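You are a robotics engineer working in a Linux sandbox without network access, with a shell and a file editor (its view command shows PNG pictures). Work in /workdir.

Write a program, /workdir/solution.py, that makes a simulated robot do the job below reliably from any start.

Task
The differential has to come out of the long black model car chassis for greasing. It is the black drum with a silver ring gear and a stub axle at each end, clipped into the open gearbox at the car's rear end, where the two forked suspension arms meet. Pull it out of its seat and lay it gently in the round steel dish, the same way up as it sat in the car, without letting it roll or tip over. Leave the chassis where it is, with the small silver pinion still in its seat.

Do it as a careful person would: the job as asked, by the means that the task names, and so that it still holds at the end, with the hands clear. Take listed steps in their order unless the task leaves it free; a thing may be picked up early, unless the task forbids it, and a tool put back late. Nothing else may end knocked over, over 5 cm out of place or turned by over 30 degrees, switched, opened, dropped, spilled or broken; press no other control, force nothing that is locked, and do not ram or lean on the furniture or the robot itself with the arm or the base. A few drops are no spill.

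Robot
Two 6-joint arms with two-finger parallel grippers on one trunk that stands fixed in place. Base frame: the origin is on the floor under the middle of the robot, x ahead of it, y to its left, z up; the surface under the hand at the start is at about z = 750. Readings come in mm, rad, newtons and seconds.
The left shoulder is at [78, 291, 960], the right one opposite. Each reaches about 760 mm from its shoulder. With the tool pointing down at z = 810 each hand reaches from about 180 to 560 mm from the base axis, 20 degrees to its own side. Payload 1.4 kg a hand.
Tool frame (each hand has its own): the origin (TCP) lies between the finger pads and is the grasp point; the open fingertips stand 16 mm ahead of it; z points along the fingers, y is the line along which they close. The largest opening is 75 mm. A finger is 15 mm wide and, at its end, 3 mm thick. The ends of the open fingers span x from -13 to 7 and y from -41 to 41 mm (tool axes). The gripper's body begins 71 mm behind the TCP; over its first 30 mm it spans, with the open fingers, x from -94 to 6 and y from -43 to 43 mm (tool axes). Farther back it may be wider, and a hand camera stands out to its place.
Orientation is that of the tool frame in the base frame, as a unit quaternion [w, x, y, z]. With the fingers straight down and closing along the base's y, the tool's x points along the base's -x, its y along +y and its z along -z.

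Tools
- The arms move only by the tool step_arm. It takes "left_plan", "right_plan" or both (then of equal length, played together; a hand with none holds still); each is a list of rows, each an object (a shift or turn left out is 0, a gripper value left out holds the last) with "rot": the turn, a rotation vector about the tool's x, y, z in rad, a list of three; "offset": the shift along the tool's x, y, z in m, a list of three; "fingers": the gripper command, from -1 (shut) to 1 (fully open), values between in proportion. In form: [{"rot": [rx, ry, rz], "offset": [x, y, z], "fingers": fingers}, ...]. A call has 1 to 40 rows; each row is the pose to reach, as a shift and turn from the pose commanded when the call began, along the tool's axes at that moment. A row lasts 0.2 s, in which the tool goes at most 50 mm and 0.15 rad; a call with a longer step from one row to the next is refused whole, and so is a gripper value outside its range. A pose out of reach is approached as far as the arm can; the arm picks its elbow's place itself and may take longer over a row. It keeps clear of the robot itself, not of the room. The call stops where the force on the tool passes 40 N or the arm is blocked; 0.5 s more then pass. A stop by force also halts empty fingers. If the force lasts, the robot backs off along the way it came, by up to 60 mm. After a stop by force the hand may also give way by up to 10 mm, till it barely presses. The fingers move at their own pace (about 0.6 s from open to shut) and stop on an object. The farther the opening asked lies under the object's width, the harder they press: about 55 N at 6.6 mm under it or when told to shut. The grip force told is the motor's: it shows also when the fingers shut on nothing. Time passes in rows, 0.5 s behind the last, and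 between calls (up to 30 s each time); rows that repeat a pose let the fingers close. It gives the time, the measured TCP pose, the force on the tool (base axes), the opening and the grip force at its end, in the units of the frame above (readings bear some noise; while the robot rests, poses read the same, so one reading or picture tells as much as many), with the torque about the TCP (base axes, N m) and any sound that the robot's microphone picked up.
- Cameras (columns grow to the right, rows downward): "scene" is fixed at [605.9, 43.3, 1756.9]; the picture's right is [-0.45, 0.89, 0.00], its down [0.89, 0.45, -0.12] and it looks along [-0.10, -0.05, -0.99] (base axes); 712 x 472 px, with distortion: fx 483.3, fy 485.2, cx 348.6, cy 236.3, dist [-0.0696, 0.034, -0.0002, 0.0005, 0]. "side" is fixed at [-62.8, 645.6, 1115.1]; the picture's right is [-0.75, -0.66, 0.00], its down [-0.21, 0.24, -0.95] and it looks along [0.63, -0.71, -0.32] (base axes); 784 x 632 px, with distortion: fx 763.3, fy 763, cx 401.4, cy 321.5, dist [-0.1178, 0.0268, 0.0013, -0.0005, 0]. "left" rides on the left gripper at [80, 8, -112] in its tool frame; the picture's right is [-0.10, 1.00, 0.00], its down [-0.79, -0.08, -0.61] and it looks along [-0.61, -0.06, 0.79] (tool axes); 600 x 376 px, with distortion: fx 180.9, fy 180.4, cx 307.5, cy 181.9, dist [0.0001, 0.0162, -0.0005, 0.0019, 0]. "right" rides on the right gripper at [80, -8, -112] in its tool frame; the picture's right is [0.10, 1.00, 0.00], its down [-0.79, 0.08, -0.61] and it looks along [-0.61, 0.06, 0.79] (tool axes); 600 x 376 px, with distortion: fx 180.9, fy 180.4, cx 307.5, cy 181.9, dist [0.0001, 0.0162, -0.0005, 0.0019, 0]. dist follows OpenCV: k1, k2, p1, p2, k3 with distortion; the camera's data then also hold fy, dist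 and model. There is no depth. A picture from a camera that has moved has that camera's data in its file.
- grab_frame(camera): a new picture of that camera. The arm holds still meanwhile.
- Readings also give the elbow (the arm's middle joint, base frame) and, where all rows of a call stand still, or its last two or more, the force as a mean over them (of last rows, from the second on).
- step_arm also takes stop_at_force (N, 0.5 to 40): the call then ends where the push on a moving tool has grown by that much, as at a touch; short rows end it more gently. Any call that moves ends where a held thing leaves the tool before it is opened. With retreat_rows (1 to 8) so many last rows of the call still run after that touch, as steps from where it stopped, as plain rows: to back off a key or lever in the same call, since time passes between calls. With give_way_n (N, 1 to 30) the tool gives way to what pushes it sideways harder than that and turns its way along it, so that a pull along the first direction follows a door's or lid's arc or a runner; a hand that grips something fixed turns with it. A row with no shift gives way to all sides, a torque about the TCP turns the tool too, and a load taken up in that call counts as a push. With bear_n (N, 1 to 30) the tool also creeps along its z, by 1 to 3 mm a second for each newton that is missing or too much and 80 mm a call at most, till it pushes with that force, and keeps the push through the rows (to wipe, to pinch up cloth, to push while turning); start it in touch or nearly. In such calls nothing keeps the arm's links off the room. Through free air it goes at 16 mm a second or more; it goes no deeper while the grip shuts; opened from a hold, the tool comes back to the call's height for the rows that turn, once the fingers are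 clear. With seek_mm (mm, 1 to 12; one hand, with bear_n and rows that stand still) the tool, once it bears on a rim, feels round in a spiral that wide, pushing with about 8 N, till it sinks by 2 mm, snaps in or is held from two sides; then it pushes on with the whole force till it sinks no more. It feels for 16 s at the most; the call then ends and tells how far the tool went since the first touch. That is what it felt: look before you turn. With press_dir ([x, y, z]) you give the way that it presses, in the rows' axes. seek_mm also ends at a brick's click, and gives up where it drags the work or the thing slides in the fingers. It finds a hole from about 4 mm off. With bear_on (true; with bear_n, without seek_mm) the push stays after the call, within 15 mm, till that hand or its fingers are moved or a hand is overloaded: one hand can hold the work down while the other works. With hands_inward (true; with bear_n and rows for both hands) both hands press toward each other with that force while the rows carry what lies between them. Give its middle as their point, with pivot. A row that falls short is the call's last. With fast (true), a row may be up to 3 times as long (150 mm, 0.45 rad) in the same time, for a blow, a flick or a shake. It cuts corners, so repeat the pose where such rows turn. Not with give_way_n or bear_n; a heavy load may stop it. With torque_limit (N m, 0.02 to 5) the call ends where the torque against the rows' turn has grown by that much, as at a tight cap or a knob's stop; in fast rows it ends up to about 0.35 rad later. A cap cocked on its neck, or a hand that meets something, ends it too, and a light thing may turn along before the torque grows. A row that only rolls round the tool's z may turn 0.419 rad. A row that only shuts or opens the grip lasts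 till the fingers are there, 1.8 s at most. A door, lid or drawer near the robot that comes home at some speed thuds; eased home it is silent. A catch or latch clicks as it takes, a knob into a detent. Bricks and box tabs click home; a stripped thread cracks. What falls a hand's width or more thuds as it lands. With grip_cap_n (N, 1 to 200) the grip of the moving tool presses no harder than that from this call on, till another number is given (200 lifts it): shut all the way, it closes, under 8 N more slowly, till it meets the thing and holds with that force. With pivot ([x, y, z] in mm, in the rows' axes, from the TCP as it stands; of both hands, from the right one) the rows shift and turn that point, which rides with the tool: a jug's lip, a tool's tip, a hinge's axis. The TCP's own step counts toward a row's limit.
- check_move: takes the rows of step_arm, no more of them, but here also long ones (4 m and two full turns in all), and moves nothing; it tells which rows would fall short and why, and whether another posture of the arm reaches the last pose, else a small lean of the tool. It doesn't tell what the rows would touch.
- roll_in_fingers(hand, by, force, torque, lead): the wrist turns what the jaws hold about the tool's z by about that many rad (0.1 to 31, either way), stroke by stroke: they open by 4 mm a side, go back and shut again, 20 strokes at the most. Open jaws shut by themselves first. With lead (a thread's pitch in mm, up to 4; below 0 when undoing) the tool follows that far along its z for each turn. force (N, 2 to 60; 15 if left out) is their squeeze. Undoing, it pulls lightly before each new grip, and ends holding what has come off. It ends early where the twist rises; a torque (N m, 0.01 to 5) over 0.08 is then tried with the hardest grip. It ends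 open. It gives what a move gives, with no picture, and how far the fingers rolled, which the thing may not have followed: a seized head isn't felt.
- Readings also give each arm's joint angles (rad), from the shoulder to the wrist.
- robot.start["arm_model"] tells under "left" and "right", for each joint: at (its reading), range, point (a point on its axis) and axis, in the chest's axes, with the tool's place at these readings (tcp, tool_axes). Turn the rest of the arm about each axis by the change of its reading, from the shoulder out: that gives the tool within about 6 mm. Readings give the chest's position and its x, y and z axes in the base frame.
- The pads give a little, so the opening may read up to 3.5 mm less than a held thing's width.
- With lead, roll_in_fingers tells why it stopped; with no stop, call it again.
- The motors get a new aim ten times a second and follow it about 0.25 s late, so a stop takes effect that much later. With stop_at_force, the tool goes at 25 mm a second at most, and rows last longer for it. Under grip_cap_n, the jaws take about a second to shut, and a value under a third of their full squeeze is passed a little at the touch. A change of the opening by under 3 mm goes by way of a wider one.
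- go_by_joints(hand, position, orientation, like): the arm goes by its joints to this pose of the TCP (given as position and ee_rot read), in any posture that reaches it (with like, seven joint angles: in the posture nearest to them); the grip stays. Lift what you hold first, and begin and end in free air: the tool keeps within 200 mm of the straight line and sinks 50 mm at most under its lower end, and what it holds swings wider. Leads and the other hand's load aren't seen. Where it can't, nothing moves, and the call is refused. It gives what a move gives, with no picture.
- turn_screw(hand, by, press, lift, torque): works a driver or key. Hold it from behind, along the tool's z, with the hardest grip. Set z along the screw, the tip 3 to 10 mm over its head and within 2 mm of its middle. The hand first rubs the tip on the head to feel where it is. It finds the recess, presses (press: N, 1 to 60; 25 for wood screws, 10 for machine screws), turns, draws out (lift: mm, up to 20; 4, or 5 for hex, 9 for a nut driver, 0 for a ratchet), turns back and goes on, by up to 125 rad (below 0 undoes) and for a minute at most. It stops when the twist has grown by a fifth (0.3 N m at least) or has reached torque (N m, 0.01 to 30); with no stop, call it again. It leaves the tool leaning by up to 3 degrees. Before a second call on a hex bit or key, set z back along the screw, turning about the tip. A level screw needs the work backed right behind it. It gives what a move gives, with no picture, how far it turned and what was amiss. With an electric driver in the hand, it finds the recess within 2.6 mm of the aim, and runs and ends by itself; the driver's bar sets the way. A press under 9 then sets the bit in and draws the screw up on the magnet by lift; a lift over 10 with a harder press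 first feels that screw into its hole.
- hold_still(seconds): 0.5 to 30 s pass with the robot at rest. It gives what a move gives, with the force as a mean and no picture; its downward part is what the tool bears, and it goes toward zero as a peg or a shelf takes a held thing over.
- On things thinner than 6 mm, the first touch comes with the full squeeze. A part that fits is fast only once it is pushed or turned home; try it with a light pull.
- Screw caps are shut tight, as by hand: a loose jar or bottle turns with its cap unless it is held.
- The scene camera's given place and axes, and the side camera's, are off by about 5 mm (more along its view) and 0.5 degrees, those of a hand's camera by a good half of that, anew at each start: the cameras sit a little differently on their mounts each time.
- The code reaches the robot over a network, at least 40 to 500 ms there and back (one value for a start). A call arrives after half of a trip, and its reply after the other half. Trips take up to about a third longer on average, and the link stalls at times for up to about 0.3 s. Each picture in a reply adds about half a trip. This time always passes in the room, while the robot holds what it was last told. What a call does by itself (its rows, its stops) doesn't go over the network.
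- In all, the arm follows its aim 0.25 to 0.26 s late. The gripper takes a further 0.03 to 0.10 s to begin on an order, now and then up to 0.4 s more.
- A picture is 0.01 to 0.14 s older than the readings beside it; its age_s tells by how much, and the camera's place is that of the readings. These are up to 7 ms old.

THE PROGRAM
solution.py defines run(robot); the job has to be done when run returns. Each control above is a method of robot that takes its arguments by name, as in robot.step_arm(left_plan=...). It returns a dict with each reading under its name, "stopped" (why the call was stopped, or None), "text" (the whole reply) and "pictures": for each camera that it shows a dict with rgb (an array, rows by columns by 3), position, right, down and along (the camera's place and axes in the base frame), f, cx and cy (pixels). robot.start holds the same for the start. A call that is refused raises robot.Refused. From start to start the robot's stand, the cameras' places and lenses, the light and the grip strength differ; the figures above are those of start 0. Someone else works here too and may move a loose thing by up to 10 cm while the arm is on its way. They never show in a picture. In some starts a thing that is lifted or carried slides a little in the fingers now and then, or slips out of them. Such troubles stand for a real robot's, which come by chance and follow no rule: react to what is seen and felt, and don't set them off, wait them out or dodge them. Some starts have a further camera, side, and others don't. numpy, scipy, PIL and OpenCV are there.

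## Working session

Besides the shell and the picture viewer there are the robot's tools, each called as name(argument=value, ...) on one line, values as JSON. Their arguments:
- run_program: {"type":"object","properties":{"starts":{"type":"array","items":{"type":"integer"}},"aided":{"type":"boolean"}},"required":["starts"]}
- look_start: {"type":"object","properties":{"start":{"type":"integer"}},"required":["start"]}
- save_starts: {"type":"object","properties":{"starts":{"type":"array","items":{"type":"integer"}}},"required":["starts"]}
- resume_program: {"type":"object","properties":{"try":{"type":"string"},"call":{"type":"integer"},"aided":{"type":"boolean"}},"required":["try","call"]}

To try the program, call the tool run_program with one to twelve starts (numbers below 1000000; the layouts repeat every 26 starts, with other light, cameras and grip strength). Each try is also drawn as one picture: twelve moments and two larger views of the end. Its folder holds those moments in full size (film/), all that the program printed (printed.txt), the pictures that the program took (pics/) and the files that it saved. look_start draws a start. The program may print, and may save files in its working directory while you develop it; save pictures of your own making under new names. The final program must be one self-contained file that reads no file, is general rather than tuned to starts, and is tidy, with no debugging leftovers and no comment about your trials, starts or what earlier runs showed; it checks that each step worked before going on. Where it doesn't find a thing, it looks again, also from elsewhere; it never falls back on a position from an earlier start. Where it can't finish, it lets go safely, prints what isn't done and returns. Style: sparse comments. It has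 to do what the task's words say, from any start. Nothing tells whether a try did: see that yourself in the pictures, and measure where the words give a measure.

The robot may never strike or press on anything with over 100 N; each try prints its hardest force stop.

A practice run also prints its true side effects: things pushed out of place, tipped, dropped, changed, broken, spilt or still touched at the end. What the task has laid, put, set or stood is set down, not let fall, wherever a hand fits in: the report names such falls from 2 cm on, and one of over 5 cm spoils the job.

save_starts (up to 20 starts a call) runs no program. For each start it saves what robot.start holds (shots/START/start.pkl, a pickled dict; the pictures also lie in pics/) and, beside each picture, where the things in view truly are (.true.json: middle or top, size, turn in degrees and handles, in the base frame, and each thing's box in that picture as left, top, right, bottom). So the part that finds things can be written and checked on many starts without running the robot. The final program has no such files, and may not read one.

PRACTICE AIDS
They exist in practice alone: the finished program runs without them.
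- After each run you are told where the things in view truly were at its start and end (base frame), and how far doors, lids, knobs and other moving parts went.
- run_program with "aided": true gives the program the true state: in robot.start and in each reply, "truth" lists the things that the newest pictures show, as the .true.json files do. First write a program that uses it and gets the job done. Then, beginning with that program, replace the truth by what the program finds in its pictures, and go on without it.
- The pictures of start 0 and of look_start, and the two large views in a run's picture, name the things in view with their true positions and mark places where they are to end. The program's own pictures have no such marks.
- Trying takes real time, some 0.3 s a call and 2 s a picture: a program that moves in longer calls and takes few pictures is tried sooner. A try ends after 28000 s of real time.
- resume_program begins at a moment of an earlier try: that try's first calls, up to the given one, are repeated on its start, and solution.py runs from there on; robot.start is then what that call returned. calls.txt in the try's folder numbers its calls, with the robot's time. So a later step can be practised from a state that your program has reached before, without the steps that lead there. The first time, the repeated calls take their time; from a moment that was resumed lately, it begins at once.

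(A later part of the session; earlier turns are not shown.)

run_program(starts=[206,207,208,209,210,211,212,213,214,215,216,217])

```text
start 206: the program ran to its end; ended at 108 s after 71 calls; force stops 0; side effects: none; picture: runs/048_start206/film.png
truly, at the start (base frame, mm): model car chassis middle [642.0, 20.0, 766.0], turned -90.0 degrees; steel parts dish middle [330.0, 200.0, 760.0], turned -90.0 degrees; steel washer middle [348.0, 222.0, 755.0], turned -90.0 degrees; steel washer middle [327.0, 226.0, 755.0], turned -50.0 degrees; left suspension arm middle [453.0, 67.0, 777.0], turned to -0.0 degrees (shut 0.0, open 22.0); right suspension arm middle [452.0, -29.0, 779.0], turned to -0.0 degrees (shut 0.0, open 22.0); crown gear middle [456.0, 25.0, 782.0], turned to -0.0 degrees (shut 0.0, open 360.0); differential middle [456.0, 22.0, 782.0], turned -90.0 degrees; pinion shaft middle [481.0, 21.0, 782.0], turned to -0.0 degrees (shut 0.0, open 360.0); pinion in its bearings middle [482.0, 21.0, 782.0], turned -90.0 degrees; small screwdriver middle [536.0, 364.0, 758.0], turned 7.0 degrees; 2 mm black hex key middle [600.0, 125.0, 751.0], turned -102.0 degrees; 3 mm silver hex key middle [512.0, 409.0, 751.0], turned -10.0 degrees; drive shaft middle [528.0, -340.0, 753.0], turned -94.0 degrees; white cap middle [610.0, 311.0, 758.0], turned 39.0 degrees; wheel nut middle [465.0, -415.0, 780.0], turned -70.0 degrees
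truly, at the end (base frame, mm): model car chassis middle [642.0, 19.0, 766.0], turned -90.0 degrees; steel parts dish middle [330.0, 200.0, 760.0], turned -90.0 degrees; steel washer middle [327.0, 226.0, 755.0], turned -50.0 degrees; crown gear middle [333.0, 202.0, 769.0], turned to 2.4 degrees (shut 0.0, open 360.0); steel washer middle [348.0, 222.0, 755.0], turned -90.0 degrees; differential middle [333.0, 200.0, 768.0], turned -90.0 degrees; small screwdriver middle [536.0, 364.0, 758.0], turned 7.0 degrees; 3 mm silver hex key middle [512.0, 409.0, 751.0], turned -10.0 degrees; right suspension arm middle [452.0, -30.0, 779.0], turned to -0.0 degrees (shut 0.0, open 22.0); hub carrier middle [468.0, -414.0, 766.0], turned -70.0 degrees; drive shaft middle [528.0, -340.0, 753.0], turned -94.0 degrees; pinion shaft middle [481.0, 20.0, 782.0], turned to 0.0 degrees (shut 0.0, open 360.0); pinion in its bearings middle [482.0, 20.0, 782.0], turned -90.0 degrees; left suspension arm middle [453.0, 66.0, 777.0], turned to -0.0 degrees (shut 0.0, open 22.0); drive shaft middle [550.0, -340.0, 753.0], turned -84.0 degrees; parts scale tare button middle [479.0, 595.0, 769.0], slid to -0.0 (shut 0.0, open 2.0)
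truly, parts that move: left suspension arm turns from 0 (shut) to 22 (open) degrees: -0 at the start, -0 to -0 on the way, -0 at the end; right suspension arm turns from 0 (shut) to 22 (open) degrees: -0 at the start, -0 to -0 on the way, -0 at the end; crown gear turns from 0 (shut) to 360 (open) degrees: -0 at the start, -0 to 2.4 on the way, 2.4 at the end; pinion shaft turns from 0 (shut) to 360 (open) degrees: -0 at the start, -0.1 to 0.1 on the way, 0 at the end; parts scale tare button slides from 0 (shut) to 2 (open) mm: -0 at the start, -0 to -0 on the way, -0 at the end
The differential lies in the dish.

start 207: the program ran to its end; ended at 99 s after 76 calls; force stops 0; side effects: none; picture: runs/048_start207/film.png
truly, at the start (base frame, mm): model car chassis middle [642.0, 20.0, 766.0], turned -90.0 degrees; steel parts dish middle [330.0, 200.0, 760.0], turned -90.0 degrees; right suspension arm middle [452.0, -28.0, 779.0], turned to -0.0 degrees (shut 0.0, open 22.0); steel washer middle [348.0, 222.0, 755.0], turned -90.0 degrees; steel washer middle [327.0, 226.0, 755.0], turned -50.0 degrees; differential middle [456.0, 22.0, 782.0], turned -90.0 degrees; crown gear middle [456.0, 25.0, 782.0], turned to -0.0 degrees (shut 0.0, open 360.0); pinion shaft middle [481.0, 21.0, 782.0], turned to -0.0 degrees (shut 0.0, open 360.0); pinion in its bearings middle [482.0, 21.0, 782.0], turned -90.0 degrees; left suspension arm middle [453.0, 67.0, 777.0], turned to -0.0 degrees (shut 0.0, open 22.0); small screwdriver middle [535.0, 364.0, 758.0], turned 7.0 degrees; 2 mm black hex key middle [600.0, 125.0, 751.0], turned -102.0 degrees; 3 mm silver hex key middle [512.0, 409.0, 751.0], turned -10.0 degrees; white cap middle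 [610.0, 311.0, 758.0], turned 39.0 degrees; thread lock tube middle [629.0, 288.0, 756.0], turned 39.0 degrees; drive shaft middle [528.0, -340.0, 753.0], turned -94.0 degrees
truly, at the end (base frame, mm): model car chassis middle [642.0, 20.0, 766.0], turned -90.0 degrees; steel parts dish middle [330.0, 200.0, 760.0], turned -90.0 degrees; steel washer middle [327.0, 226.0, 755.0], turned -50.0 degrees; crown gear middle [334.0, 203.0, 769.0], turned to 1.4 degrees (shut 0.0, open 360.0); steel washer middle [348.0, 222.0, 755.0], turned -90.0 degrees; differential middle [334.0, 200.0, 768.0], turned -90.0 degrees; small screwdriver middle [535.0, 364.0, 758.0], turned 7.0 degrees; 3 mm silver hex key middle [512.0, 409.0, 751.0], turned -10.0 degrees; right suspension arm middle [452.0, -29.0, 779.0], turned to -0.0 degrees (shut 0.0, open 22.0); hub carrier middle [468.0, -414.0, 766.0], turned -70.0 degrees; drive shaft middle [528.0, -340.0, 753.0], turned -94.0 degrees; pinion shaft middle [481.0, 20.0, 782.0], turned to -0.3 degrees (shut 0.0, open 360.0); pinion in its bearings middle [482.0, 20.0, 782.0], turned -90.0 degrees; left suspension arm middle [453.0, 67.0, 777.0], turned to -0.0 degrees (shut 0.0, open 22.0); drive shaft middle [550.0, -340.0, 753.0], turned -84.0 degrees; white cap middle [610.0, 311.0, 758.0], turned 39.0 degrees
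truly, parts that move: right suspension arm turns from 0 (shut) to 22 (open) degrees: -0 at the start, -0 to -0 on the way, -0 at the end; crown gear turns from 0 (shut) to 360 (open) degrees: -0 at the start, -0.1 to 1.4 on the way, 1.4 at the end; pinion shaft turns from 0 (shut) to 360 (open) degrees: -0 at the start, -0.3 to -0 on the way, -0.3 at the end; left suspension arm turns from 0 (shut) to 22 (open) degrees: -0 at the start, -0 to -0 on the way, -0 at the end; parts scale tare button slides from 0 (shut) to 2 (open) mm: -0 at the start, -0 to -0 on the way, -0 at the end
The differential lies in the dish.

start 208: the program ran to its end; ended at 112 s after 74 calls; force stops 0; side effects: none; picture: runs/048_start208/film.png
truly, at the start (base frame, mm): model car chassis middle [642.0, 70.0, 766.0], turned -90.0 degrees; steel parts dish middle [330.0, 250.0, 760.0], turned -90.0 degrees; left suspension arm middle [453.0, 117.0, 777.0], turned to -0.0 degrees (shut 0.0, open 22.0); steel washer middle [348.0, 272.0, 755.0], turned -90.0 degrees; crown gear middle [456.0, 75.0, 782.0], turned to -0.0 degrees (shut 0.0, open 360.0); differential middle [456.0, 72.0, 782.0], turned -90.0 degrees; steel washer middle [327.0, 276.0, 755.0], turned -50.0 degrees; pinion shaft middle [481.0, 71.0, 782.0], turned to -0.0 degrees (shut 0.0, open 360.0); pinion in its bearings middle [482.0, 71.0, 782.0], turned -90.0 degrees; right suspension arm middle [452.0, 21.0, 779.0], turned to -0.0 degrees (shut 0.0, open 22.0); 2 mm black hex key middle [600.0, 175.0, 751.0], turned -102.0 degrees; small screwdriver middle [536.0, 414.0, 758.0], turned 7.0 degrees; white cap middle [610.0, 361.0, 758.0], turned 39.0 degrees; drive shaft middle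 [528.0, -290.0, 753.0], turned -94.0 degrees; thread lock tube middle [629.0, 338.0, 756.0], turned 39.0 degrees; wheel nut middle [465.0, -365.0, 780.0], turned -70.0 degrees
truly, at the end (base frame, mm): model car chassis middle [642.0, 70.0, 766.0], turned -90.0 degrees; steel parts dish middle [330.0, 250.0, 760.0], turned -90.0 degrees; steel washer middle [327.0, 276.0, 755.0], turned -50.0 degrees; crown gear middle [333.0, 253.0, 769.0], turned to 5.6 degrees (shut 0.0, open 360.0); differential middle [333.0, 250.0, 768.0], turned -90.0 degrees; small screwdriver middle [536.0, 414.0, 758.0], turned 7.0 degrees; 3 mm silver hex key middle [512.0, 459.0, 751.0], turned -10.0 degrees; hub carrier middle [468.0, -364.0, 766.0], turned -70.0 degrees; left suspension arm middle [453.0, 117.0, 777.0], turned to -0.0 degrees (shut 0.0, open 22.0); drive shaft middle [528.0, -290.0, 753.0], turned -94.0 degrees; right suspension arm middle [452.0, 21.0, 779.0], turned to -0.0 degrees (shut 0.0, open 22.0); hub carrier middle [467.0, -412.0, 766.0], turned -120.0 degrees; drive shaft middle [550.0, -290.0, 753.0], turned -84.0 degrees; pinion shaft middle [481.0, 70.0, 782.0], turned to -0.4 degrees (shut 0.0, open 360.0); pinion in its bearings middle [482.0, 70.0, 782.0], turned -90.0 degrees; white cap middle [610.0, 361.0, 758.0], turned 39.0 degrees
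truly, parts that move: left suspension arm turns from 0 (shut) to 22 (open) degrees: -0 at the start, -0 to -0 on the way, -0 at the end; crown gear turns from 0 (shut) to 360 (open) degrees: -0 at the start, -0.2 to 5.7 on the way, 5.6 at the end; pinion shaft turns from 0 (shut) to 360 (open) degrees: -0 at the start, -0.4 to 0.3 on the way, -0.4 at the end; right suspension arm turns from 0 (shut) to 22 (open) degrees: -0 at the start, -0 to -0 on the way, -0 at the end
The differential lies in the dish.

start 209: the program ran to its end; ended at 119 s after 75 calls; force stops 0; side effects: none; picture: runs/048_start209/film.png
truly, at the start (base frame, mm): model car chassis middle [592.0, 20.0, 766.0], turned -90.0 degrees; steel parts dish middle [280.0, 200.0, 760.0], turned -90.0 degrees; left suspension arm middle [403.0, 67.0, 777.0], turned to -0.0 degrees (shut 0.0, open 22.0); right suspension arm middle [402.0, -29.0, 779.0], turned to -0.0 degrees (shut 0.0, open 22.0); crown gear middle [406.0, 25.0, 782.0], turned to -0.0 degrees (shut 0.0, open 360.0); differential middle [406.0, 22.0, 782.0], turned -90.0 degrees; steel washer middle [298.0, 222.0, 755.0], turned -90.0 degrees; steel washer middle [277.0, 226.0, 755.0], turned -50.0 degrees; pinion shaft middle [431.0, 21.0, 782.0], turned to -0.0 degrees (shut 0.0, open 360.0); pinion in its bearings middle [432.0, 21.0, 782.0], turned -90.0 degrees; drive shaft middle [478.0, -340.0, 753.0], turned -94.0 degrees; 2 mm black hex key middle [550.0, 125.0, 751.0], turned -102.0 degrees; drive shaft middle [500.0, -340.0, 753.0], turned -84.0 degrees; wheel nut middle [415.0, -415.0, 780.0], turned -70.0 degrees; hub carrier middle [418.0, -414.0, 766.0], turned -70.0 degrees; small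 screwdriver middle [486.0, 364.0, 758.0], turned 7.0 degrees
truly, at the end (base frame, mm): model car chassis middle [591.0, 21.0, 766.0], turned -90.0 degrees; steel parts dish middle [280.0, 200.0, 760.0], turned -90.0 degrees; steel washer middle [277.0, 226.0, 755.0], turned -50.0 degrees; steel washer middle [298.0, 222.0, 755.0], turned -90.0 degrees; crown gear middle [284.0, 199.0, 769.0], turned to 0.9 degrees (shut 0.0, open 360.0); differential middle [282.0, 197.0, 768.0], turned -150.0 degrees; small screwdriver middle [486.0, 364.0, 758.0], turned 7.0 degrees; 3 mm silver hex key middle [462.0, 409.0, 751.0], turned -10.0 degrees; right suspension arm middle [401.0, -28.0, 779.0], turned to -0.0 degrees (shut 0.0, open 22.0); drive shaft middle [478.0, -340.0, 753.0], turned -94.0 degrees; pinion shaft middle [430.0, 22.0, 782.0], turned to 5.0 degrees (shut 0.0, open 360.0); pinion in its bearings middle [431.0, 22.0, 782.0], turned -90.0 degrees; hub carrier middle [418.0, -414.0, 766.0], turned -70.0 degrees; white cap middle [560.0, 311.0, 758.0], turned 39.0 degrees; drive shaft middle [500.0, -340.0, 753.0], turned -84.0 degrees; left suspension arm middle [402.0, 68.0, 777.0], turned to -0.0 degrees (shut 0.0, open 22.0)
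truly, parts that move: left suspension arm turns from 0 (shut) to 22 (open) degrees: -0 at the start, -0 to -0 on the way, -0 at the end; right suspension arm turns from 0 (shut) to 22 (open) degrees: -0 at the start, -0 to -0 on the way, -0 at the end; crown gear turns from 0 (shut) to 360 (open) degrees: -0 at the start, -0.2 to 0.9 on the way, 0.9 at the end; pinion shaft turns from 0 (shut) to 360 (open) degrees: -0 at the start, -0 to 5 on the way, 5 at the end
The differential lies in the dish.

start 210: the program ran to its end; ended at 132 s after 79 calls; force stops 0; side effects: none; picture: runs/048_start210/film.png
truly, at the start (base frame, mm): model car chassis middle [642.0, 20.0, 766.0], turned -90.0 degrees; steel parts dish middle [330.0, 200.0, 760.0], turned -90.0 degrees; steel washer middle [348.0, 222.0, 755.0], turned -90.0 degrees; steel washer middle [327.0, 226.0, 755.0], turned -50.0 degrees; left suspension arm middle [453.0, 67.0, 777.0], turned to -0.0 degrees (shut 0.0, open 22.0); crown gear middle [456.0, 25.0, 782.0], turned to -0.0 degrees (shut 0.0, open 360.0); differential middle [456.0, 22.0, 782.0], turned -90.0 degrees; pinion shaft middle [481.0, 21.0, 782.0], turned to -0.0 degrees (shut 0.0, open 360.0); pinion in its bearings middle [482.0, 21.0, 782.0], turned -90.0 degrees; right suspension arm middle [452.0, -29.0, 779.0], turned to -0.0 degrees (shut 0.0, open 22.0); small screwdriver middle [536.0, 364.0, 758.0], turned 7.0 degrees; 2 mm black hex key middle [600.0, 125.0, 751.0], turned -102.0 degrees; 3 mm silver hex key middle [512.0, 409.0, 751.0], turned -10.0 degrees; white cap middle [610.0, 311.0, 758.0], turned 39.0 degrees; thread lock tube middle [629.0, 288.0, 756.0], turned 39.0 degrees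; drive shaft middle [528.0, -340.0, 753.0], turned -94.0 degrees
truly, at the end (base frame, mm): model car chassis middle [642.0, 19.0, 766.0], turned -90.0 degrees; steel parts dish middle [330.0, 200.0, 760.0], turned -90.0 degrees; steel washer middle [327.0, 226.0, 755.0], turned -50.0 degrees; steel washer middle [348.0, 222.0, 755.0], turned -90.0 degrees; crown gear middle [335.0, 201.0, 769.0], turned to 1.7 degrees (shut 0.0, open 360.0); differential middle [335.0, 198.0, 768.0], turned -90.0 degrees; small screwdriver middle [536.0, 364.0, 758.0], turned 7.0 degrees; 3 mm silver hex key middle [512.0, 409.0, 751.0], turned -10.0 degrees; right suspension arm middle [452.0, -30.0, 779.0], turned to -0.0 degrees (shut 0.0, open 22.0); wheel nut middle [465.0, -415.0, 780.0], turned -70.0 degrees; hub carrier middle [468.0, -414.0, 766.0], turned -70.0 degrees; drive shaft middle [528.0, -340.0, 753.0], turned -94.0 degrees; left suspension arm middle [453.0, 66.0, 777.0], turned to -0.0 degrees (shut 0.0, open 22.0); pinion shaft middle [481.0, 20.0, 782.0], turned to 0.5 degrees (shut 0.0, open 360.0); pinion in its bearings middle [482.0, 20.0, 782.0], turned -90.0 degrees; drive shaft middle [550.0, -340.0, 753.0], turned -84.0 degrees
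truly, parts that move: left suspension arm turns from 0 (shut) to 22 (open) degrees: -0 at the start, -0 to -0 on the way, -0 at the end; crown gear turns from 0 (shut) to 360 (open) degrees: -0 at the start, -0 to 1.7 on the way, 1.7 at the end; pinion shaft turns from 0 (shut) to 360 (open) degrees: -0 at the start, -0 to 0.5 on the way, 0.5 at the end; right suspension arm turns from 0 (shut) to 22 (open) degrees: -0 at the start, -0 to -0 on the way, -0 at the end; parts scale tare button slides from 0 (shut) to 2 (open) mm: -0 at the start, -0 to -0 on the way, -0 at the end
The differential lies in the dish.

start 211: the program ran to its end; ended at 114 s after 75 calls; force stops 0; side effects: none; picture: runs/048_start211/film.png
truly, at the start (base frame, mm): model car chassis middle [642.0, 70.0, 766.0], turned -90.0 degrees; steel parts dish middle [330.0, 250.0, 760.0], turned -90.0 degrees; steel washer middle [348.0, 272.0, 755.0], turned -90.0 degrees; steel washer middle [327.0, 276.0, 755.0], turned -50.0 degrees; left suspension arm middle [453.0, 117.0, 777.0], turned to -0.0 degrees (shut 0.0, open 22.0); right suspension arm middle [452.0, 22.0, 779.0], turned to -0.0 degrees (shut 0.0, open 22.0); crown gear middle [456.0, 75.0, 782.0], turned to -0.0 degrees (shut 0.0, open 360.0); differential middle [456.0, 72.0, 782.0], turned -90.0 degrees; pinion shaft middle [481.0, 71.0, 782.0], turned to -0.0 degrees (shut 0.0, open 360.0); pinion in its bearings middle [482.0, 71.0, 782.0], turned -90.0 degrees; small screwdriver middle [535.0, 414.0, 758.0], turned 7.0 degrees; 2 mm black hex key middle [600.0, 175.0, 751.0], turned -102.0 degrees; drive shaft middle [528.0, -290.0, 753.0], turned -94.0 degrees; wheel nut middle [465.0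, -365.0, 780.0], turned -70.0 degrees; 3 mm silver hex key middle [512.0, 459.0, 751.0], turned -10.0 degrees; drive shaft middle [550.0, -290.0, 753.0], turned -84.0 degrees
truly, at the end (base frame, mm): model car chassis middle [641.0, 72.0, 766.0], turned -90.0 degrees; steel parts dish middle [330.0, 250.0, 760.0], turned -90.0 degrees; steel washer middle [328.0, 276.0, 755.0], turned -50.0 degrees; crown gear middle [335.0, 251.0, 769.0], turned to 0.8 degrees (shut 0.0, open 360.0); differential middle [335.0, 248.0, 768.0], turned -90.0 degrees; steel washer middle [349.0, 272.0, 755.0], turned -90.0 degrees; small screwdriver middle [535.0, 414.0, 758.0], turned 7.0 degrees; wheel nut middle [465.0, -365.0, 780.0], turned -70.0 degrees; 3 mm silver hex key middle [512.0, 459.0, 751.0], turned -10.0 degrees; left suspension arm middle [452.0, 119.0, 777.0], turned to -0.0 degrees (shut 0.0, open 22.0); hub carrier middle [468.0, -364.0, 766.0], turned -70.0 degrees; drive shaft middle [528.0, -290.0, 753.0], turned -94.0 degrees; right suspension arm middle [450.0, 24.0, 779.0], turned to -0.0 degrees (shut 0.0, open 22.0); wheel nut middle [465.0, -410.0, 780.0], turned -120.0 degrees; hub carrier middle [467.0, -411.0, 766.0], turned -120.0 degrees; drive shaft middle [550.0, -290.0, 753.0], turned -84.0 degrees
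truly, parts that move: left suspension arm turns from 0 (shut) to 22 (open) degrees: -0 at the start, -0 to -0 on the way, -0 at the end; right suspension arm turns from 0 (shut) to 22 (open) degrees: -0 at the start, -0 to -0 on the way, -0 at the end; crown gear turns from 0 (shut) to 360 (open) degrees: -0 at the start, -0.7 to 0.8 on the way, 0.8 at the end; pinion shaft turns from 0 (shut) to 360 (open) degrees: -0 at the start, -0 to 14.3 on the way, 14.3 at the end
The differential lies in the dish.

start 212: the program ran to its end; ended at 101 s after 77 calls; force stops 0; side effects: none; picture: runs/048_start212/film.png
truly, at the start (base frame, mm): model car chassis middle [592.0, 20.0, 766.0], turned -90.0 degrees; steel parts dish middle [280.0, 200.0, 760.0], turned -90.0 degrees; steel washer middle [298.0, 222.0, 755.0], turned -90.0 degrees; steel washer middle [277.0, 226.0, 755.0], turned -50.0 degrees; left suspension arm middle [403.0, 67.0, 777.0], turned to -0.0 degrees (shut 0.0, open 22.0); crown gear middle [406.0, 25.0, 782.0], turned to -0.0 degrees (shut 0.0, open 360.0); small screwdriver middle [486.0, 364.0, 758.0], turned 7.0 degrees; differential middle [406.0, 22.0, 782.0], turned -90.0 degrees; pinion shaft middle [431.0, 21.0, 782.0], turned to -0.0 degrees (shut 0.0, open 360.0); pinion in its bearings middle [432.0, 21.0, 782.0], turned -90.0 degrees; 2 mm black hex key middle [550.0, 125.0, 751.0], turned -102.0 degrees; right suspension arm middle [402.0, -29.0, 779.0], turned to -0.0 degrees (shut 0.0, open 22.0); white cap middle [560.0, 311.0, 758.0], turned 39.0 degrees; 3 mm silver hex key middle [462.0, 409.0, 751.0], turned -10.0 degrees; thread lock tube middle [579.0, 288.0, 756.0], turned 39.0 degrees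; cocktail stick middle [623.0, 292.0, 751.0], turned -18.0 degrees
truly, at the end (base frame, mm): model car chassis middle [591.0, 21.0, 766.0], turned -90.0 degrees; steel parts dish middle [280.0, 200.0, 760.0], turned -90.0 degrees; steel washer middle [277.0, 226.0, 755.0], turned -50.0 degrees; steel washer middle [298.0, 222.0, 755.0], turned -90.0 degrees; crown gear middle [285.0, 200.0, 769.0], turned to 2.2 degrees (shut 0.0, open 360.0); differential middle [283.0, 199.0, 768.0], turned -150.0 degrees; small screwdriver middle [486.0, 364.0, 758.0], turned 7.0 degrees; 3 mm silver hex key middle [462.0, 409.0, 751.0], turned -10.0 degrees; right suspension arm middle [401.0, -28.0, 779.0], turned to -0.0 degrees (shut 0.0, open 22.0); drive shaft middle [478.0, -340.0, 753.0], turned -94.0 degrees; hub carrier middle [418.0, -414.0, 766.0], turned -70.0 degrees; pinion shaft middle [430.0, 21.0, 782.0], turned to 4.7 degrees (shut 0.0, open 360.0); pinion in its bearings middle [431.0, 21.0, 782.0], turned -90.0 degrees; white cap middle [560.0, 311.0, 758.0], turned 39.0 degrees; drive shaft middle [500.0, -340.0, 753.0], turned -84.0 degrees; left suspension arm middle [402.0, 68.0, 777.0], turned to -0.0 degrees (shut 0.0, open 22.0)
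truly, parts that move: left suspension arm turns from 0 (shut) to 22 (open) degrees: -0 at the start, -0 to -0 on the way, -0 at the end; crown gear turns from 0 (shut) to 360 (open) degrees: -0 at the start, -0.3 to 2.2 on the way, 2.2 at the end; pinion shaft turns from 0 (shut) to 360 (open) degrees: -0 at the start, -0.2 to 4.7 on the way, 4.7 at the end; right suspension arm turns from 0 (shut) to 22 (open) degrees: -0 at the start, -0 to -0 on the way, -0 at the end
The differential lies in the dish.

start 213: the program ran to its end; ended at 96 s after 71 calls; force stops 0; side effects: none; picture: runs/048_start213/film.png
truly, at the start (base frame, mm): model car chassis middle [642.0, 20.0, 766.0], turned -90.0 degrees; steel parts dish middle [330.0, 200.0, 760.0], turned -90.0 degrees; steel washer middle [327.0, 226.0, 755.0], turned -50.0 degrees; right suspension arm middle [452.0, -29.0, 779.0], turned to -0.0 degrees (shut 0.0, open 22.0); steel washer middle [348.0, 222.0, 755.0], turned -90.0 degrees; left suspension arm middle [453.0, 67.0, 777.0], turned to -0.0 degrees (shut 0.0, open 22.0); differential middle [456.0, 22.0, 782.0], turned -90.0 degrees; crown gear middle [456.0, 25.0, 782.0], turned to -0.0 degrees (shut 0.0, open 360.0); pinion shaft middle [481.0, 21.0, 782.0], turned to -0.0 degrees (shut 0.0, open 360.0); pinion in its bearings middle [482.0, 21.0, 782.0], turned -90.0 degrees; drive shaft middle [528.0, -340.0, 753.0], turned -94.0 degrees; drive shaft middle [550.0, -340.0, 753.0], turned -84.0 degrees; hub carrier middle [468.0, -414.0, 766.0], turned -70.0 degrees; small screwdriver middle [536.0, 364.0, 758.0], turned 7.0 degrees; hub carrier middle [467.0, -462.0, 766.0], turned -120.0 degrees; 2 mm black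 hex key middle [600.0, 125.0, 751.0], turned -102.0 degrees
truly, at the end (base frame, mm): model car chassis middle [642.0, 20.0, 766.0], turned -90.0 degrees; steel parts dish middle [330.0, 200.0, 760.0], turned -90.0 degrees; steel washer middle [327.0, 226.0, 755.0], turned -50.0 degrees; crown gear middle [334.0, 201.0, 769.0], turned to 2.3 degrees (shut 0.0, open 360.0); steel washer middle [348.0, 222.0, 755.0], turned -90.0 degrees; differential middle [334.0, 199.0, 768.0], turned -90.0 degrees; small screwdriver middle [536.0, 364.0, 758.0], turned 7.0 degrees; 3 mm silver hex key middle [512.0, 409.0, 751.0], turned -10.0 degrees; right suspension arm middle [452.0, -28.0, 779.0], turned to -0.0 degrees (shut 0.0, open 22.0); hub carrier middle [468.0, -414.0, 766.0], turned -70.0 degrees; pinion shaft middle [481.0, 21.0, 782.0], turned to -1.1 degrees (shut 0.0, open 360.0); pinion in its bearings middle [482.0, 21.0, 782.0], turned -90.0 degrees; drive shaft middle [528.0, -340.0, 753.0], turned -94.0 degrees; left suspension arm middle [453.0, 67.0, 777.0], turned to -0.0 degrees (shut 0.0, open 22.0); drive shaft middle [550.0, -340.0, 753.0], turned -84.0 degrees; parts scale tare button middle [479.0, 595.0, 769.0], slid to -0.0 (shut 0.0, open 2.0)
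truly, parts that move: right suspension arm turns from 0 (shut) to 22 (open) degrees: -0 at the start, -0 to -0 on the way, -0 at the end; left suspension arm turns from 0 (shut) to 22 (open) degrees: -0 at the start, -0 to -0 on the way, -0 at the end; crown gear turns from 0 (shut) to 360 (open) degrees: -0 at the start, -0.3 to 2.3 on the way, 2.3 at the end; pinion shaft turns from 0 (shut) to 360 (open) degrees: -0 at the start, -1.1 to -0 on the way, -1.1 at the end; parts scale tare button slides from 0 (shut) to 2 (open) mm: -0 at the start, -0 to -0 on the way, -0 at the end
The differential lies in the dish.

start 214: the program ran to its end; ended at 100 s after 72 calls; force stops 0; side effects: none; picture: runs/048_start214/film.png
truly, at the start (base frame, mm): model car chassis middle [642.0, 70.0, 766.0], turned -90.0 degrees; steel parts dish middle [330.0, 250.0, 760.0], turned -90.0 degrees; right suspension arm middle [452.0, 21.0, 779.0], turned to -0.0 degrees (shut 0.0, open 22.0); steel washer middle [327.0, 276.0, 755.0], turned -50.0 degrees; steel washer middle [348.0, 272.0, 755.0], turned -90.0 degrees; left suspension arm middle [453.0, 117.0, 777.0], turned to -0.0 degrees (shut 0.0, open 22.0); crown gear middle [456.0, 75.0, 782.0], turned to -0.0 degrees (shut 0.0, open 360.0); differential middle [456.0, 72.0, 782.0], turned -90.0 degrees; pinion shaft middle [481.0, 71.0, 782.0], turned to -0.0 degrees (shut 0.0, open 360.0); pinion in its bearings middle [482.0, 71.0, 782.0], turned -90.0 degrees; wheel nut middle [465.0, -365.0, 780.0], turned -70.0 degrees; drive shaft middle [528.0, -290.0, 753.0], turned -94.0 degrees; hub carrier middle [468.0, -364.0, 766.0], turned -70.0 degrees; drive shaft middle [550.0,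 -290.0, 753.0], turned -84.0 degrees; hub carrier middle [467.0, -412.0, 766.0], turned -120.0 degrees; 2 mm black hex key middle [600.0, 175.0, 751.0], turned -102.0 degrees
truly, at the end (base frame, mm): model car chassis middle [641.0, 71.0, 766.0], turned -90.0 degrees; steel parts dish middle [330.0, 250.0, 760.0], turned -90.0 degrees; steel washer middle [327.0, 276.0, 755.0], turned -50.0 degrees; crown gear middle [334.0, 252.0, 769.0], turned to 0.9 degrees (shut 0.0, open 360.0); differential middle [334.0, 250.0, 768.0], turned -90.0 degrees; steel washer middle [348.0, 272.0, 755.0], turned -90.0 degrees; small screwdriver middle [536.0, 414.0, 758.0], turned 7.0 degrees; wheel nut middle [465.0, -365.0, 780.0], turned -70.0 degrees; 3 mm silver hex key middle [512.0, 459.0, 751.0], turned -10.0 degrees; left suspension arm middle [451.0, 118.0, 777.0], turned to -0.0 degrees (shut 0.0, open 22.0); hub carrier middle [468.0, -364.0, 766.0], turned -70.0 degrees; right suspension arm middle [450.0, 22.0, 779.0], turned to -0.0 degrees (shut 0.0, open 22.0); drive shaft middle [528.0, -290.0, 753.0], turned -94.0 degrees; hub carrier middle [467.0, -412.0, 766.0], turned -120.0 degrees; drive shaft middle [550.0, -290.0, 753.0], turned -84.0 degrees; pinion shaft middle [480.0, 72.0, 782.0], turned to 8.3 degrees (shut 0.0, open 360.0)
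truly, parts that move: right suspension arm turns from 0 (shut) to 22 (open) degrees: -0 at the start, -0 to -0 on the way, -0 at the end; left suspension arm turns from 0 (shut) to 22 (open) degrees: -0 at the start, -0 to -0 on the way, -0 at the end; crown gear turns from 0 (shut) to 360 (open) degrees: -0 at the start, -1.3 to 1.8 on the way, 0.9 at the end; pinion shaft turns from 0 (shut) to 360 (open) degrees: -0 at the start, -0 to 8.3 on the way, 8.3 at the end
The differential lies in the dish.

start 215: the program ran to its end; ended at 1138 s after 813 calls; force stops 0; side effects: differential tipped; parts dish was pushed out of place; picture: runs/048_start215/film.png
truly, at the start (base frame, mm): model car chassis middle [592.0, 20.0, 766.0], turned -90.0 degrees; steel parts dish middle [280.0, 200.0, 760.0], turned -90.0 degrees; right suspension arm middle [402.0, -29.0, 779.0], turned to -0.0 degrees (shut 0.0, open 22.0); differential middle [406.0, 22.0, 782.0], turned -90.0 degrees; crown gear middle [406.0, 25.0, 782.0], turned to -0.0 degrees (shut 0.0, open 360.0); pinion shaft middle [431.0, 21.0, 782.0], turned to -0.0 degrees (shut 0.0, open 360.0); pinion in its bearings middle [432.0, 21.0, 782.0], turned -90.0 degrees; drive shaft middle [478.0, -340.0, 753.0], turned -94.0 degrees; left suspension arm middle [403.0, 67.0, 777.0], turned to -0.0 degrees (shut 0.0, open 22.0); steel washer middle [277.0, 226.0, 755.0], turned -50.0 degrees; steel washer middle [298.0, 222.0, 755.0], turned -90.0 degrees; drive shaft middle [500.0, -340.0, 753.0], turned -84.0 degrees; wheel nut middle [415.0, -415.0, 780.0], turned -70.0 degrees; hub carrier middle [418.0, -414.0, 766.0], turned -70.0 degrees; model rear wing middle [590.0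, -350.0, 781.0], turned -6.0 degrees; wheel nut middle [415.0, -460.0, 780.0], turned -120.0 degrees
truly, at the end (base frame, mm): model car chassis middle [592.0, 20.0, 766.0], turned -90.0 degrees; steel parts dish middle [244.0, 236.0, 760.0], turned -148.0 degrees; steel washer middle [273.0, 256.0, 755.0], turned -93.0 degrees; steel washer middle [278.0, 244.0, 755.0], turned -148.0 degrees; crown gear middle [380.0, 287.0, 765.0], turned to -2.0 degrees (shut 0.0, open 360.0); differential middle [380.0, 284.0, 764.0], turned -90.0 degrees; small screwdriver middle [486.0, 364.0, 758.0], turned 7.0 degrees; 3 mm silver hex key middle [462.0, 409.0, 751.0], turned -10.0 degrees; right suspension arm middle [402.0, -29.0, 779.0], turned to -0.0 degrees (shut 0.0, open 22.0); drive shaft middle [478.0, -340.0, 753.0], turned -94.0 degrees; hub carrier middle [418.0, -414.0, 766.0], turned -70.0 degrees; drive shaft middle [500.0, -340.0, 753.0], turned -84.0 degrees; pinion shaft middle [431.0, 21.0, 782.0], turned to 0.1 degrees (shut 0.0, open 360.0); pinion in its bearings middle [432.0, 21.0, 782.0], turned -90.0 degrees; white cap middle [560.0, 311.0, 758.0], turned 39.0 degrees; art brush middle [515.0, 480.0, 755.0], turned 2.0 degrees
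truly, parts that move: right suspension arm turns from 0 (shut) to 22 (open) degrees: -0 at the start, -0 to -0 on the way, -0 at the end; crown gear turns from 0 (shut) to 360 (open) degrees: -0 at the start, -3.6 to 1.2 on the way, -2 at the end; pinion shaft turns from 0 (shut) to 360 (open) degrees: -0 at the start, -0 to 0.2 on the way, 0.1 at the end; left suspension arm turns from 0 (shut) to 22 (open) degrees: -0 at the start, -0 to -0 on the way, -0 at the end; parts scale tare button slides from 0 (shut) to 2 (open) mm: -0 at the start, -0 to -0 on the way, -0 at the end
Trying again, as the left arm stopped in row 21 (left hand): the held thing left the tool.
Trying again, as the left arm stopped in row 8 (left hand): the held thing left the tool.
Trying again, as the left arm stopped in row 2 (left hand): the held thing left the tool.
Trying again, as the left arm stopped in row 13 (left hand): the held thing left the tool.
Trying again, as the left arm stopped in row 15 (left hand): the held thing left the tool.
Trying again, as the left arm stopped in row 9 (left hand): the held thing left the tool.
Trying again, as the left arm stopped in row 2 (left hand): the held thing left the tool.
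Trying again, as the left arm stopped in row 4 (left hand): the held thing left the tool.
Trying again, as the left arm stopped in row 11 (left hand): the held thing left the tool.
Trying again, as the place to put the differential is out of reach.
Not done: the differential is not laid in the dish, as the differential does not come to lie upright.

start 216: the program ran to its end; ended at 93 s after 71 calls; force stops 0; side effects: none; picture: runs/048_start216/film.png
truly, at the start (base frame, mm): model car chassis middle [642.0, 20.0, 766.0], turned -90.0 degrees; steel parts dish middle [330.0, 200.0, 760.0], turned -90.0 degrees; steel washer middle [348.0, 222.0, 755.0], turned -90.0 degrees; steel washer middle [327.0, 226.0, 755.0], turned -50.0 degrees; right suspension arm middle [452.0, -29.0, 779.0], turned to -0.0 degrees (shut 0.0, open 22.0); left suspension arm middle [453.0, 67.0, 777.0], turned to -0.0 degrees (shut 0.0, open 22.0); differential middle [456.0, 22.0, 782.0], turned -90.0 degrees; crown gear middle [456.0, 25.0, 782.0], turned to -0.0 degrees (shut 0.0, open 360.0); pinion shaft middle [481.0, 21.0, 782.0], turned to -0.0 degrees (shut 0.0, open 360.0); pinion in its bearings middle [482.0, 21.0, 782.0], turned -90.0 degrees; drive shaft middle [528.0, -340.0, 753.0], turned -94.0 degrees; small screwdriver middle [536.0, 364.0, 758.0], turned 7.0 degrees; wheel nut middle [465.0, -415.0, 780.0], turned -70.0 degrees; drive shaft middle [550.0, -340.0, 753.0], turned -84.0 degrees; hub carrier middle [468.0, -414.0, 766.0], turned -70.0 degrees; 2 mm black hex key middle [600.0, 125.0, 751.0], turned -102.0 degrees
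truly, at the end (base frame, mm): model car chassis middle [642.0, 19.0, 766.0], turned -90.0 degrees; steel parts dish middle [330.0, 200.0, 760.0], turned -90.0 degrees; steel washer middle [327.0, 226.0, 755.0], turned -50.0 degrees; crown gear middle [333.0, 203.0, 769.0], turned to 0.7 degrees (shut 0.0, open 360.0); steel washer middle [348.0, 222.0, 755.0], turned -90.0 degrees; differential middle [333.0, 201.0, 768.0], turned -90.0 degrees; small screwdriver middle [536.0, 364.0, 758.0], turned 7.0 degrees; 3 mm silver hex key middle [512.0, 409.0, 751.0], turned -10.0 degrees; right suspension arm middle [452.0, -29.0, 779.0], turned to -0.0 degrees (shut 0.0, open 22.0); hub carrier middle [468.0, -414.0, 766.0], turned -70.0 degrees; drive shaft middle [528.0, -340.0, 753.0], turned -94.0 degrees; pinion shaft middle [481.0, 20.0, 782.0], turned to -0.1 degrees (shut 0.0, open 360.0); pinion in its bearings middle [482.0, 20.0, 782.0], turned -90.0 degrees; left suspension arm middle [453.0, 66.0, 777.0], turned to -0.0 degrees (shut 0.0, open 22.0); drive shaft middle [550.0, -340.0, 753.0], turned -84.0 degrees; white cap middle [610.0, 311.0, 758.0], turned 39.0 degrees
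truly, parts that move: right suspension arm turns from 0 (shut) to 22 (open) degrees: -0 at the start, -0 to -0 on the way, -0 at the end; left suspension arm turns from 0 (shut) to 22 (open) degrees: -0 at the start, -0 to -0 on the way, -0 at the end; crown gear turns from 0 (shut) to 360 (open) degrees: -0 at the start, -0.1 to 0.7 on the way, 0.7 at the end; pinion shaft turns from 0 (shut) to 360 (open) degrees: -0 at the start, -0.4 to -0 on the way, -0.1 at the end; parts scale tare button slides from 0 (shut) to 2 (open) mm: -0 at the start, -0 to -0 on the way, -0 at the end
The differential lies in the dish.

start 217: the program ran to its end; ended at 709 s after 492 calls; force stops 0; side effects: none; picture: runs/048_start217/film.png
truly, at the start (base frame, mm): model car chassis middle [642.0, 70.0, 766.0], turned -90.0 degrees; steel parts dish middle [330.0, 250.0, 760.0], turned -90.0 degrees; right suspension arm middle [452.0, 22.0, 779.0], turned to -0.0 degrees (shut 0.0, open 22.0); differential middle [456.0, 72.0, 782.0], turned -90.0 degrees; crown gear middle [456.0, 75.0, 782.0], turned to -0.0 degrees (shut 0.0, open 360.0); steel washer middle [327.0, 276.0, 755.0], turned -50.0 degrees; steel washer middle [348.0, 272.0, 755.0], turned -90.0 degrees; pinion shaft middle [481.0, 71.0, 782.0], turned to -0.0 degrees (shut 0.0, open 360.0); pinion in its bearings middle [482.0, 71.0, 782.0], turned -90.0 degrees; left suspension arm middle [453.0, 117.0, 777.0], turned to -0.0 degrees (shut 0.0, open 22.0); drive shaft middle [528.0, -290.0, 753.0], turned -94.0 degrees; wheel nut middle [465.0, -365.0, 780.0], turned -70.0 degrees; hub carrier middle [468.0, -364.0, 766.0], turned -70.0 degrees; drive shaft middle [550.0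, -290.0, 753.0], turned -84.0 degrees; hub carrier middle [467.0, -411.0, 766.0], turned -120.0 degrees; 2 mm black hex key middle [600.0, 175.0, 751.0], turned -102.0 degrees
truly, at the end (base frame, mm): model car chassis middle [641.0, 67.0, 766.0], turned -91.0 degrees; steel parts dish middle [328.0, 253.0, 760.0], turned -90.0 degrees; crown gear middle [330.0, 256.0, 769.0], turned to 1.4 degrees (shut 0.0, open 360.0); steel washer middle [326.0, 278.0, 755.0], turned -50.0 degrees; differential middle [330.0, 253.0, 768.0], turned -90.0 degrees; steel washer middle [347.0, 274.0, 755.0], turned -90.0 degrees; small screwdriver middle [535.0, 414.0, 758.0], turned 7.0 degrees; wheel nut middle [465.0, -365.0, 780.0], turned -70.0 degrees; 3 mm silver hex key middle [512.0, 459.0, 751.0], turned -10.0 degrees; left suspension arm middle [452.0, 118.0, 777.0], turned to -0.0 degrees (shut 0.0, open 22.0); hub carrier middle [468.0, -364.0, 766.0], turned -70.0 degrees; drive shaft middle [528.0, -290.0, 753.0], turned -94.0 degrees; right suspension arm middle [450.0, 23.0, 779.0], turned to -0.0 degrees (shut 0.0, open 22.0); hub carrier middle [467.0, -411.0, 766.0], turned -120.0 degrees; drive shaft middle [550.0, -290.0, 753.0], turned -84.0 degrees; pinion shaft middle [480.0, 72.0, 782.0], turned to 14.7 degrees (shut 0.0, open 360.0)
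truly, parts that move: right suspension arm turns from 0 (shut) to 22 (open) degrees: -0 at the start, -0 to -0 on the way, -0 at the end; crown gear turns from 0 (shut) to 360 (open) degrees: -0 at the start, -0.1 to 1.4 on the way, 1.4 at the end; pinion shaft turns from 0 (shut) to 360 (open) degrees: -0 at the start, -0 to 14.7 on the way, 14.7 at the end; left suspension arm turns from 0 (shut) to 22 (open) degrees: -0 at the start, -0 to 0.5 on the way, -0 at the end
Trying again, as the left arm stopped in row 11 (left hand): the held thing left the tool.
Trying again, as the left arm stopped in row 2 (left hand): the held thing left the tool.
Trying again, as the left arm stopped in row 20 (left hand): the held thing left the tool.
Trying again, as the left arm stopped in row 1 (left hand): the held thing left the tool.
Trying again, as the left arm stopped in row 8 (left hand): the held thing left the tool.
The differential lies in the dish.
```

```bash
cd /workdir; md5sum solution.py; ls runs/048_start215/pics | wc -l; ls runs/048_start215/pics | grep png | tr '\n' ' ' | cut -c1-2500; ls runs/048_start215/film
```

```text
2eb7d3070bc8cb3fc2e7c16842f4db44  solution.py
418
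000_left.png 000_right.png 000_scene.png 000_side.png 002_left.png 005_right.png 006_scene.png 007_scene.png 008_scene.png 009_scene.png 011_right.png 014_right.png 016_right.png 020_left.png 023_left.png 025_left.png 027_left.png 030_left.png 032_left.png 034_left.png 035_scene.png 037_right.png 039_right.png 049_left.png 054_left.png 071_scene.png 072_scene.png 075_left.png 079_left.png 081_left.png 084_left.png 086_left.png 123_left.png 126_left.png 128_left.png 130_left.png 132_left.png 135_left.png 137_left.png 140_left.png 142_left.png 145_left.png 147_left.png 175_left.png 178_left.png 180_left.png 182_left.png 184_left.png 186_left.png 188_left.png 192_left.png 194_left.png 196_left.png 198_left.png 228_left.png 230_left.png 232_left.png 234_left.png 237_left.png 239_left.png 241_left.png 244_left.png 246_left.png 248_left.png 250_left.png 253_left.png 267_scene.png 268_scene.png 271_left.png 274_left.png 276_left.png 278_left.png 280_left.png 282_left.png 297_scene.png 298_scene.png 301_left.png 304_left.png 306_left.png 308_left.png 310_left.png 312_left.png 339_left.png 341_left.png 343_left.png 346_left.png 348_left.png 350_left.png 352_left.png 355_left.png 357_left.png 359_left.png 361_left.png 387_left.png 389_left.png 391_left.png 393_left.png 395_left.png 397_left.png 399_left.png 402_left.png 404_left.png 406_left.png 409_left.png 432_left.png 434_left.png 436_left.png 438_left.png 440_left.png 442_left.png 444_left.png 447_left.png 449_left.png 451_left.png 454_left.png 468_scene.png 469_scene.png 472_left.png 475_left.png 477_left.png 479_left.png 481_left.png 483_left.png 509_left.png 511_left.png 513_left.png 516_left.png 518_left.png 520_left.png 522_left.png 525_left.png 527_left.png 529_left.png 531_left.png 548_scene.png 549_scene.png 552_left.png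 555_left.png 557_left.png 559_left.png 561_left.png 573_scene.png 574_scene.png 577_left.png 580_left.png 582_left.png 584_left.png 586_left.png 598_scene.png 599_scene.png 602_left.png 605_left.png 608_left.png 610_left.png 612_left.png 614_left.png 616_left.png 636_scene.png 637_scene.png 640_left.png 643_left.png 645_left.png 647_left.png 649_left.png 661_scene.png 662_scene.png 665_left.png 668_left.png 670_left.png 672_left.png 674_left.png 676_left.png 706_left.png 708_left.png 710_left.png 712_left.png 714_left.png 716_left.png 718_left.png 721_left.png 723_left.png 725_left.png 727_left.png 729_left.png 757_left.png 759_left.png 761_left.png 763_left.png 765_left.png 767_left.png
00_0s.png
01_53s.png
02_92s.png
03_190s.png
04_331s.png
05_461s.png
06_571s.png
07_706s.png
08_818s.png
09_917s.png
10_1018s.png
11_1138s.png
```

View /workdir/runs/048_start215/film.png

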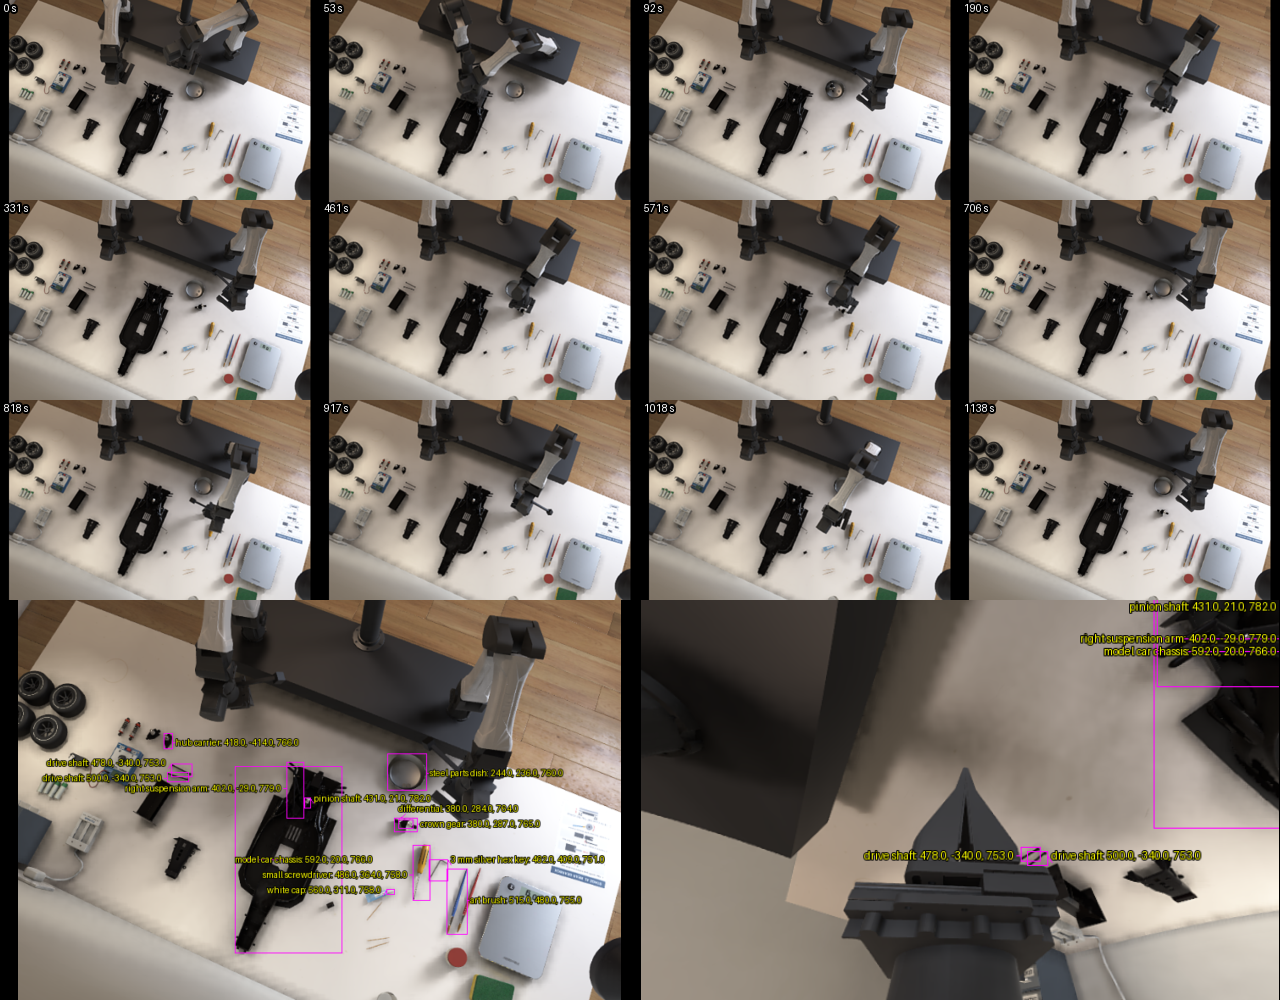

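```bash
cd /workdir; md5sum solution.py dev/final_1.py; wc -l solution.py; ls runs | tail -15; cat runs/048_start215/printed.txt | head -80
```

```text
2eb7d3070bc8cb3fc2e7c16842f4db44  solution.py
2eb7d3070bc8cb3fc2e7c16842f4db44  dev/final_1.py
1108 solution.py
046_start133
047_start120
047_start122
048_start206
048_start207
048_start208
048_start209
048_start210
048_start211
048_start212
048_start213
048_start214
048_start215
048_start216
048_start217
Trying again, as the left arm stopped in row 21 (left hand): the held thing left the tool.
Trying again, as the left arm stopped in row 8 (left hand): the held thing left the tool.
Trying again, as the left arm stopped in row 2 (left hand): the held thing left the tool.
Trying again, as the left arm stopped in row 13 (left hand): the held thing left the tool.
Trying again, as the left arm stopped in row 15 (left hand): the held thing left the tool.
Trying again, as the left arm stopped in row 9 (left hand): the held thing left the tool.
Trying again, as the left arm stopped in row 2 (left hand): the held thing left the tool.
Trying again, as the left arm stopped in row 4 (left hand): the held thing left the tool.
Trying again, as the left arm stopped in row 11 (left hand): the held thing left the tool.
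Trying again, as the place to put the differential is out of reach.
Not done: the differential is not laid in the dish, as the differential does not come to lie upright.
```

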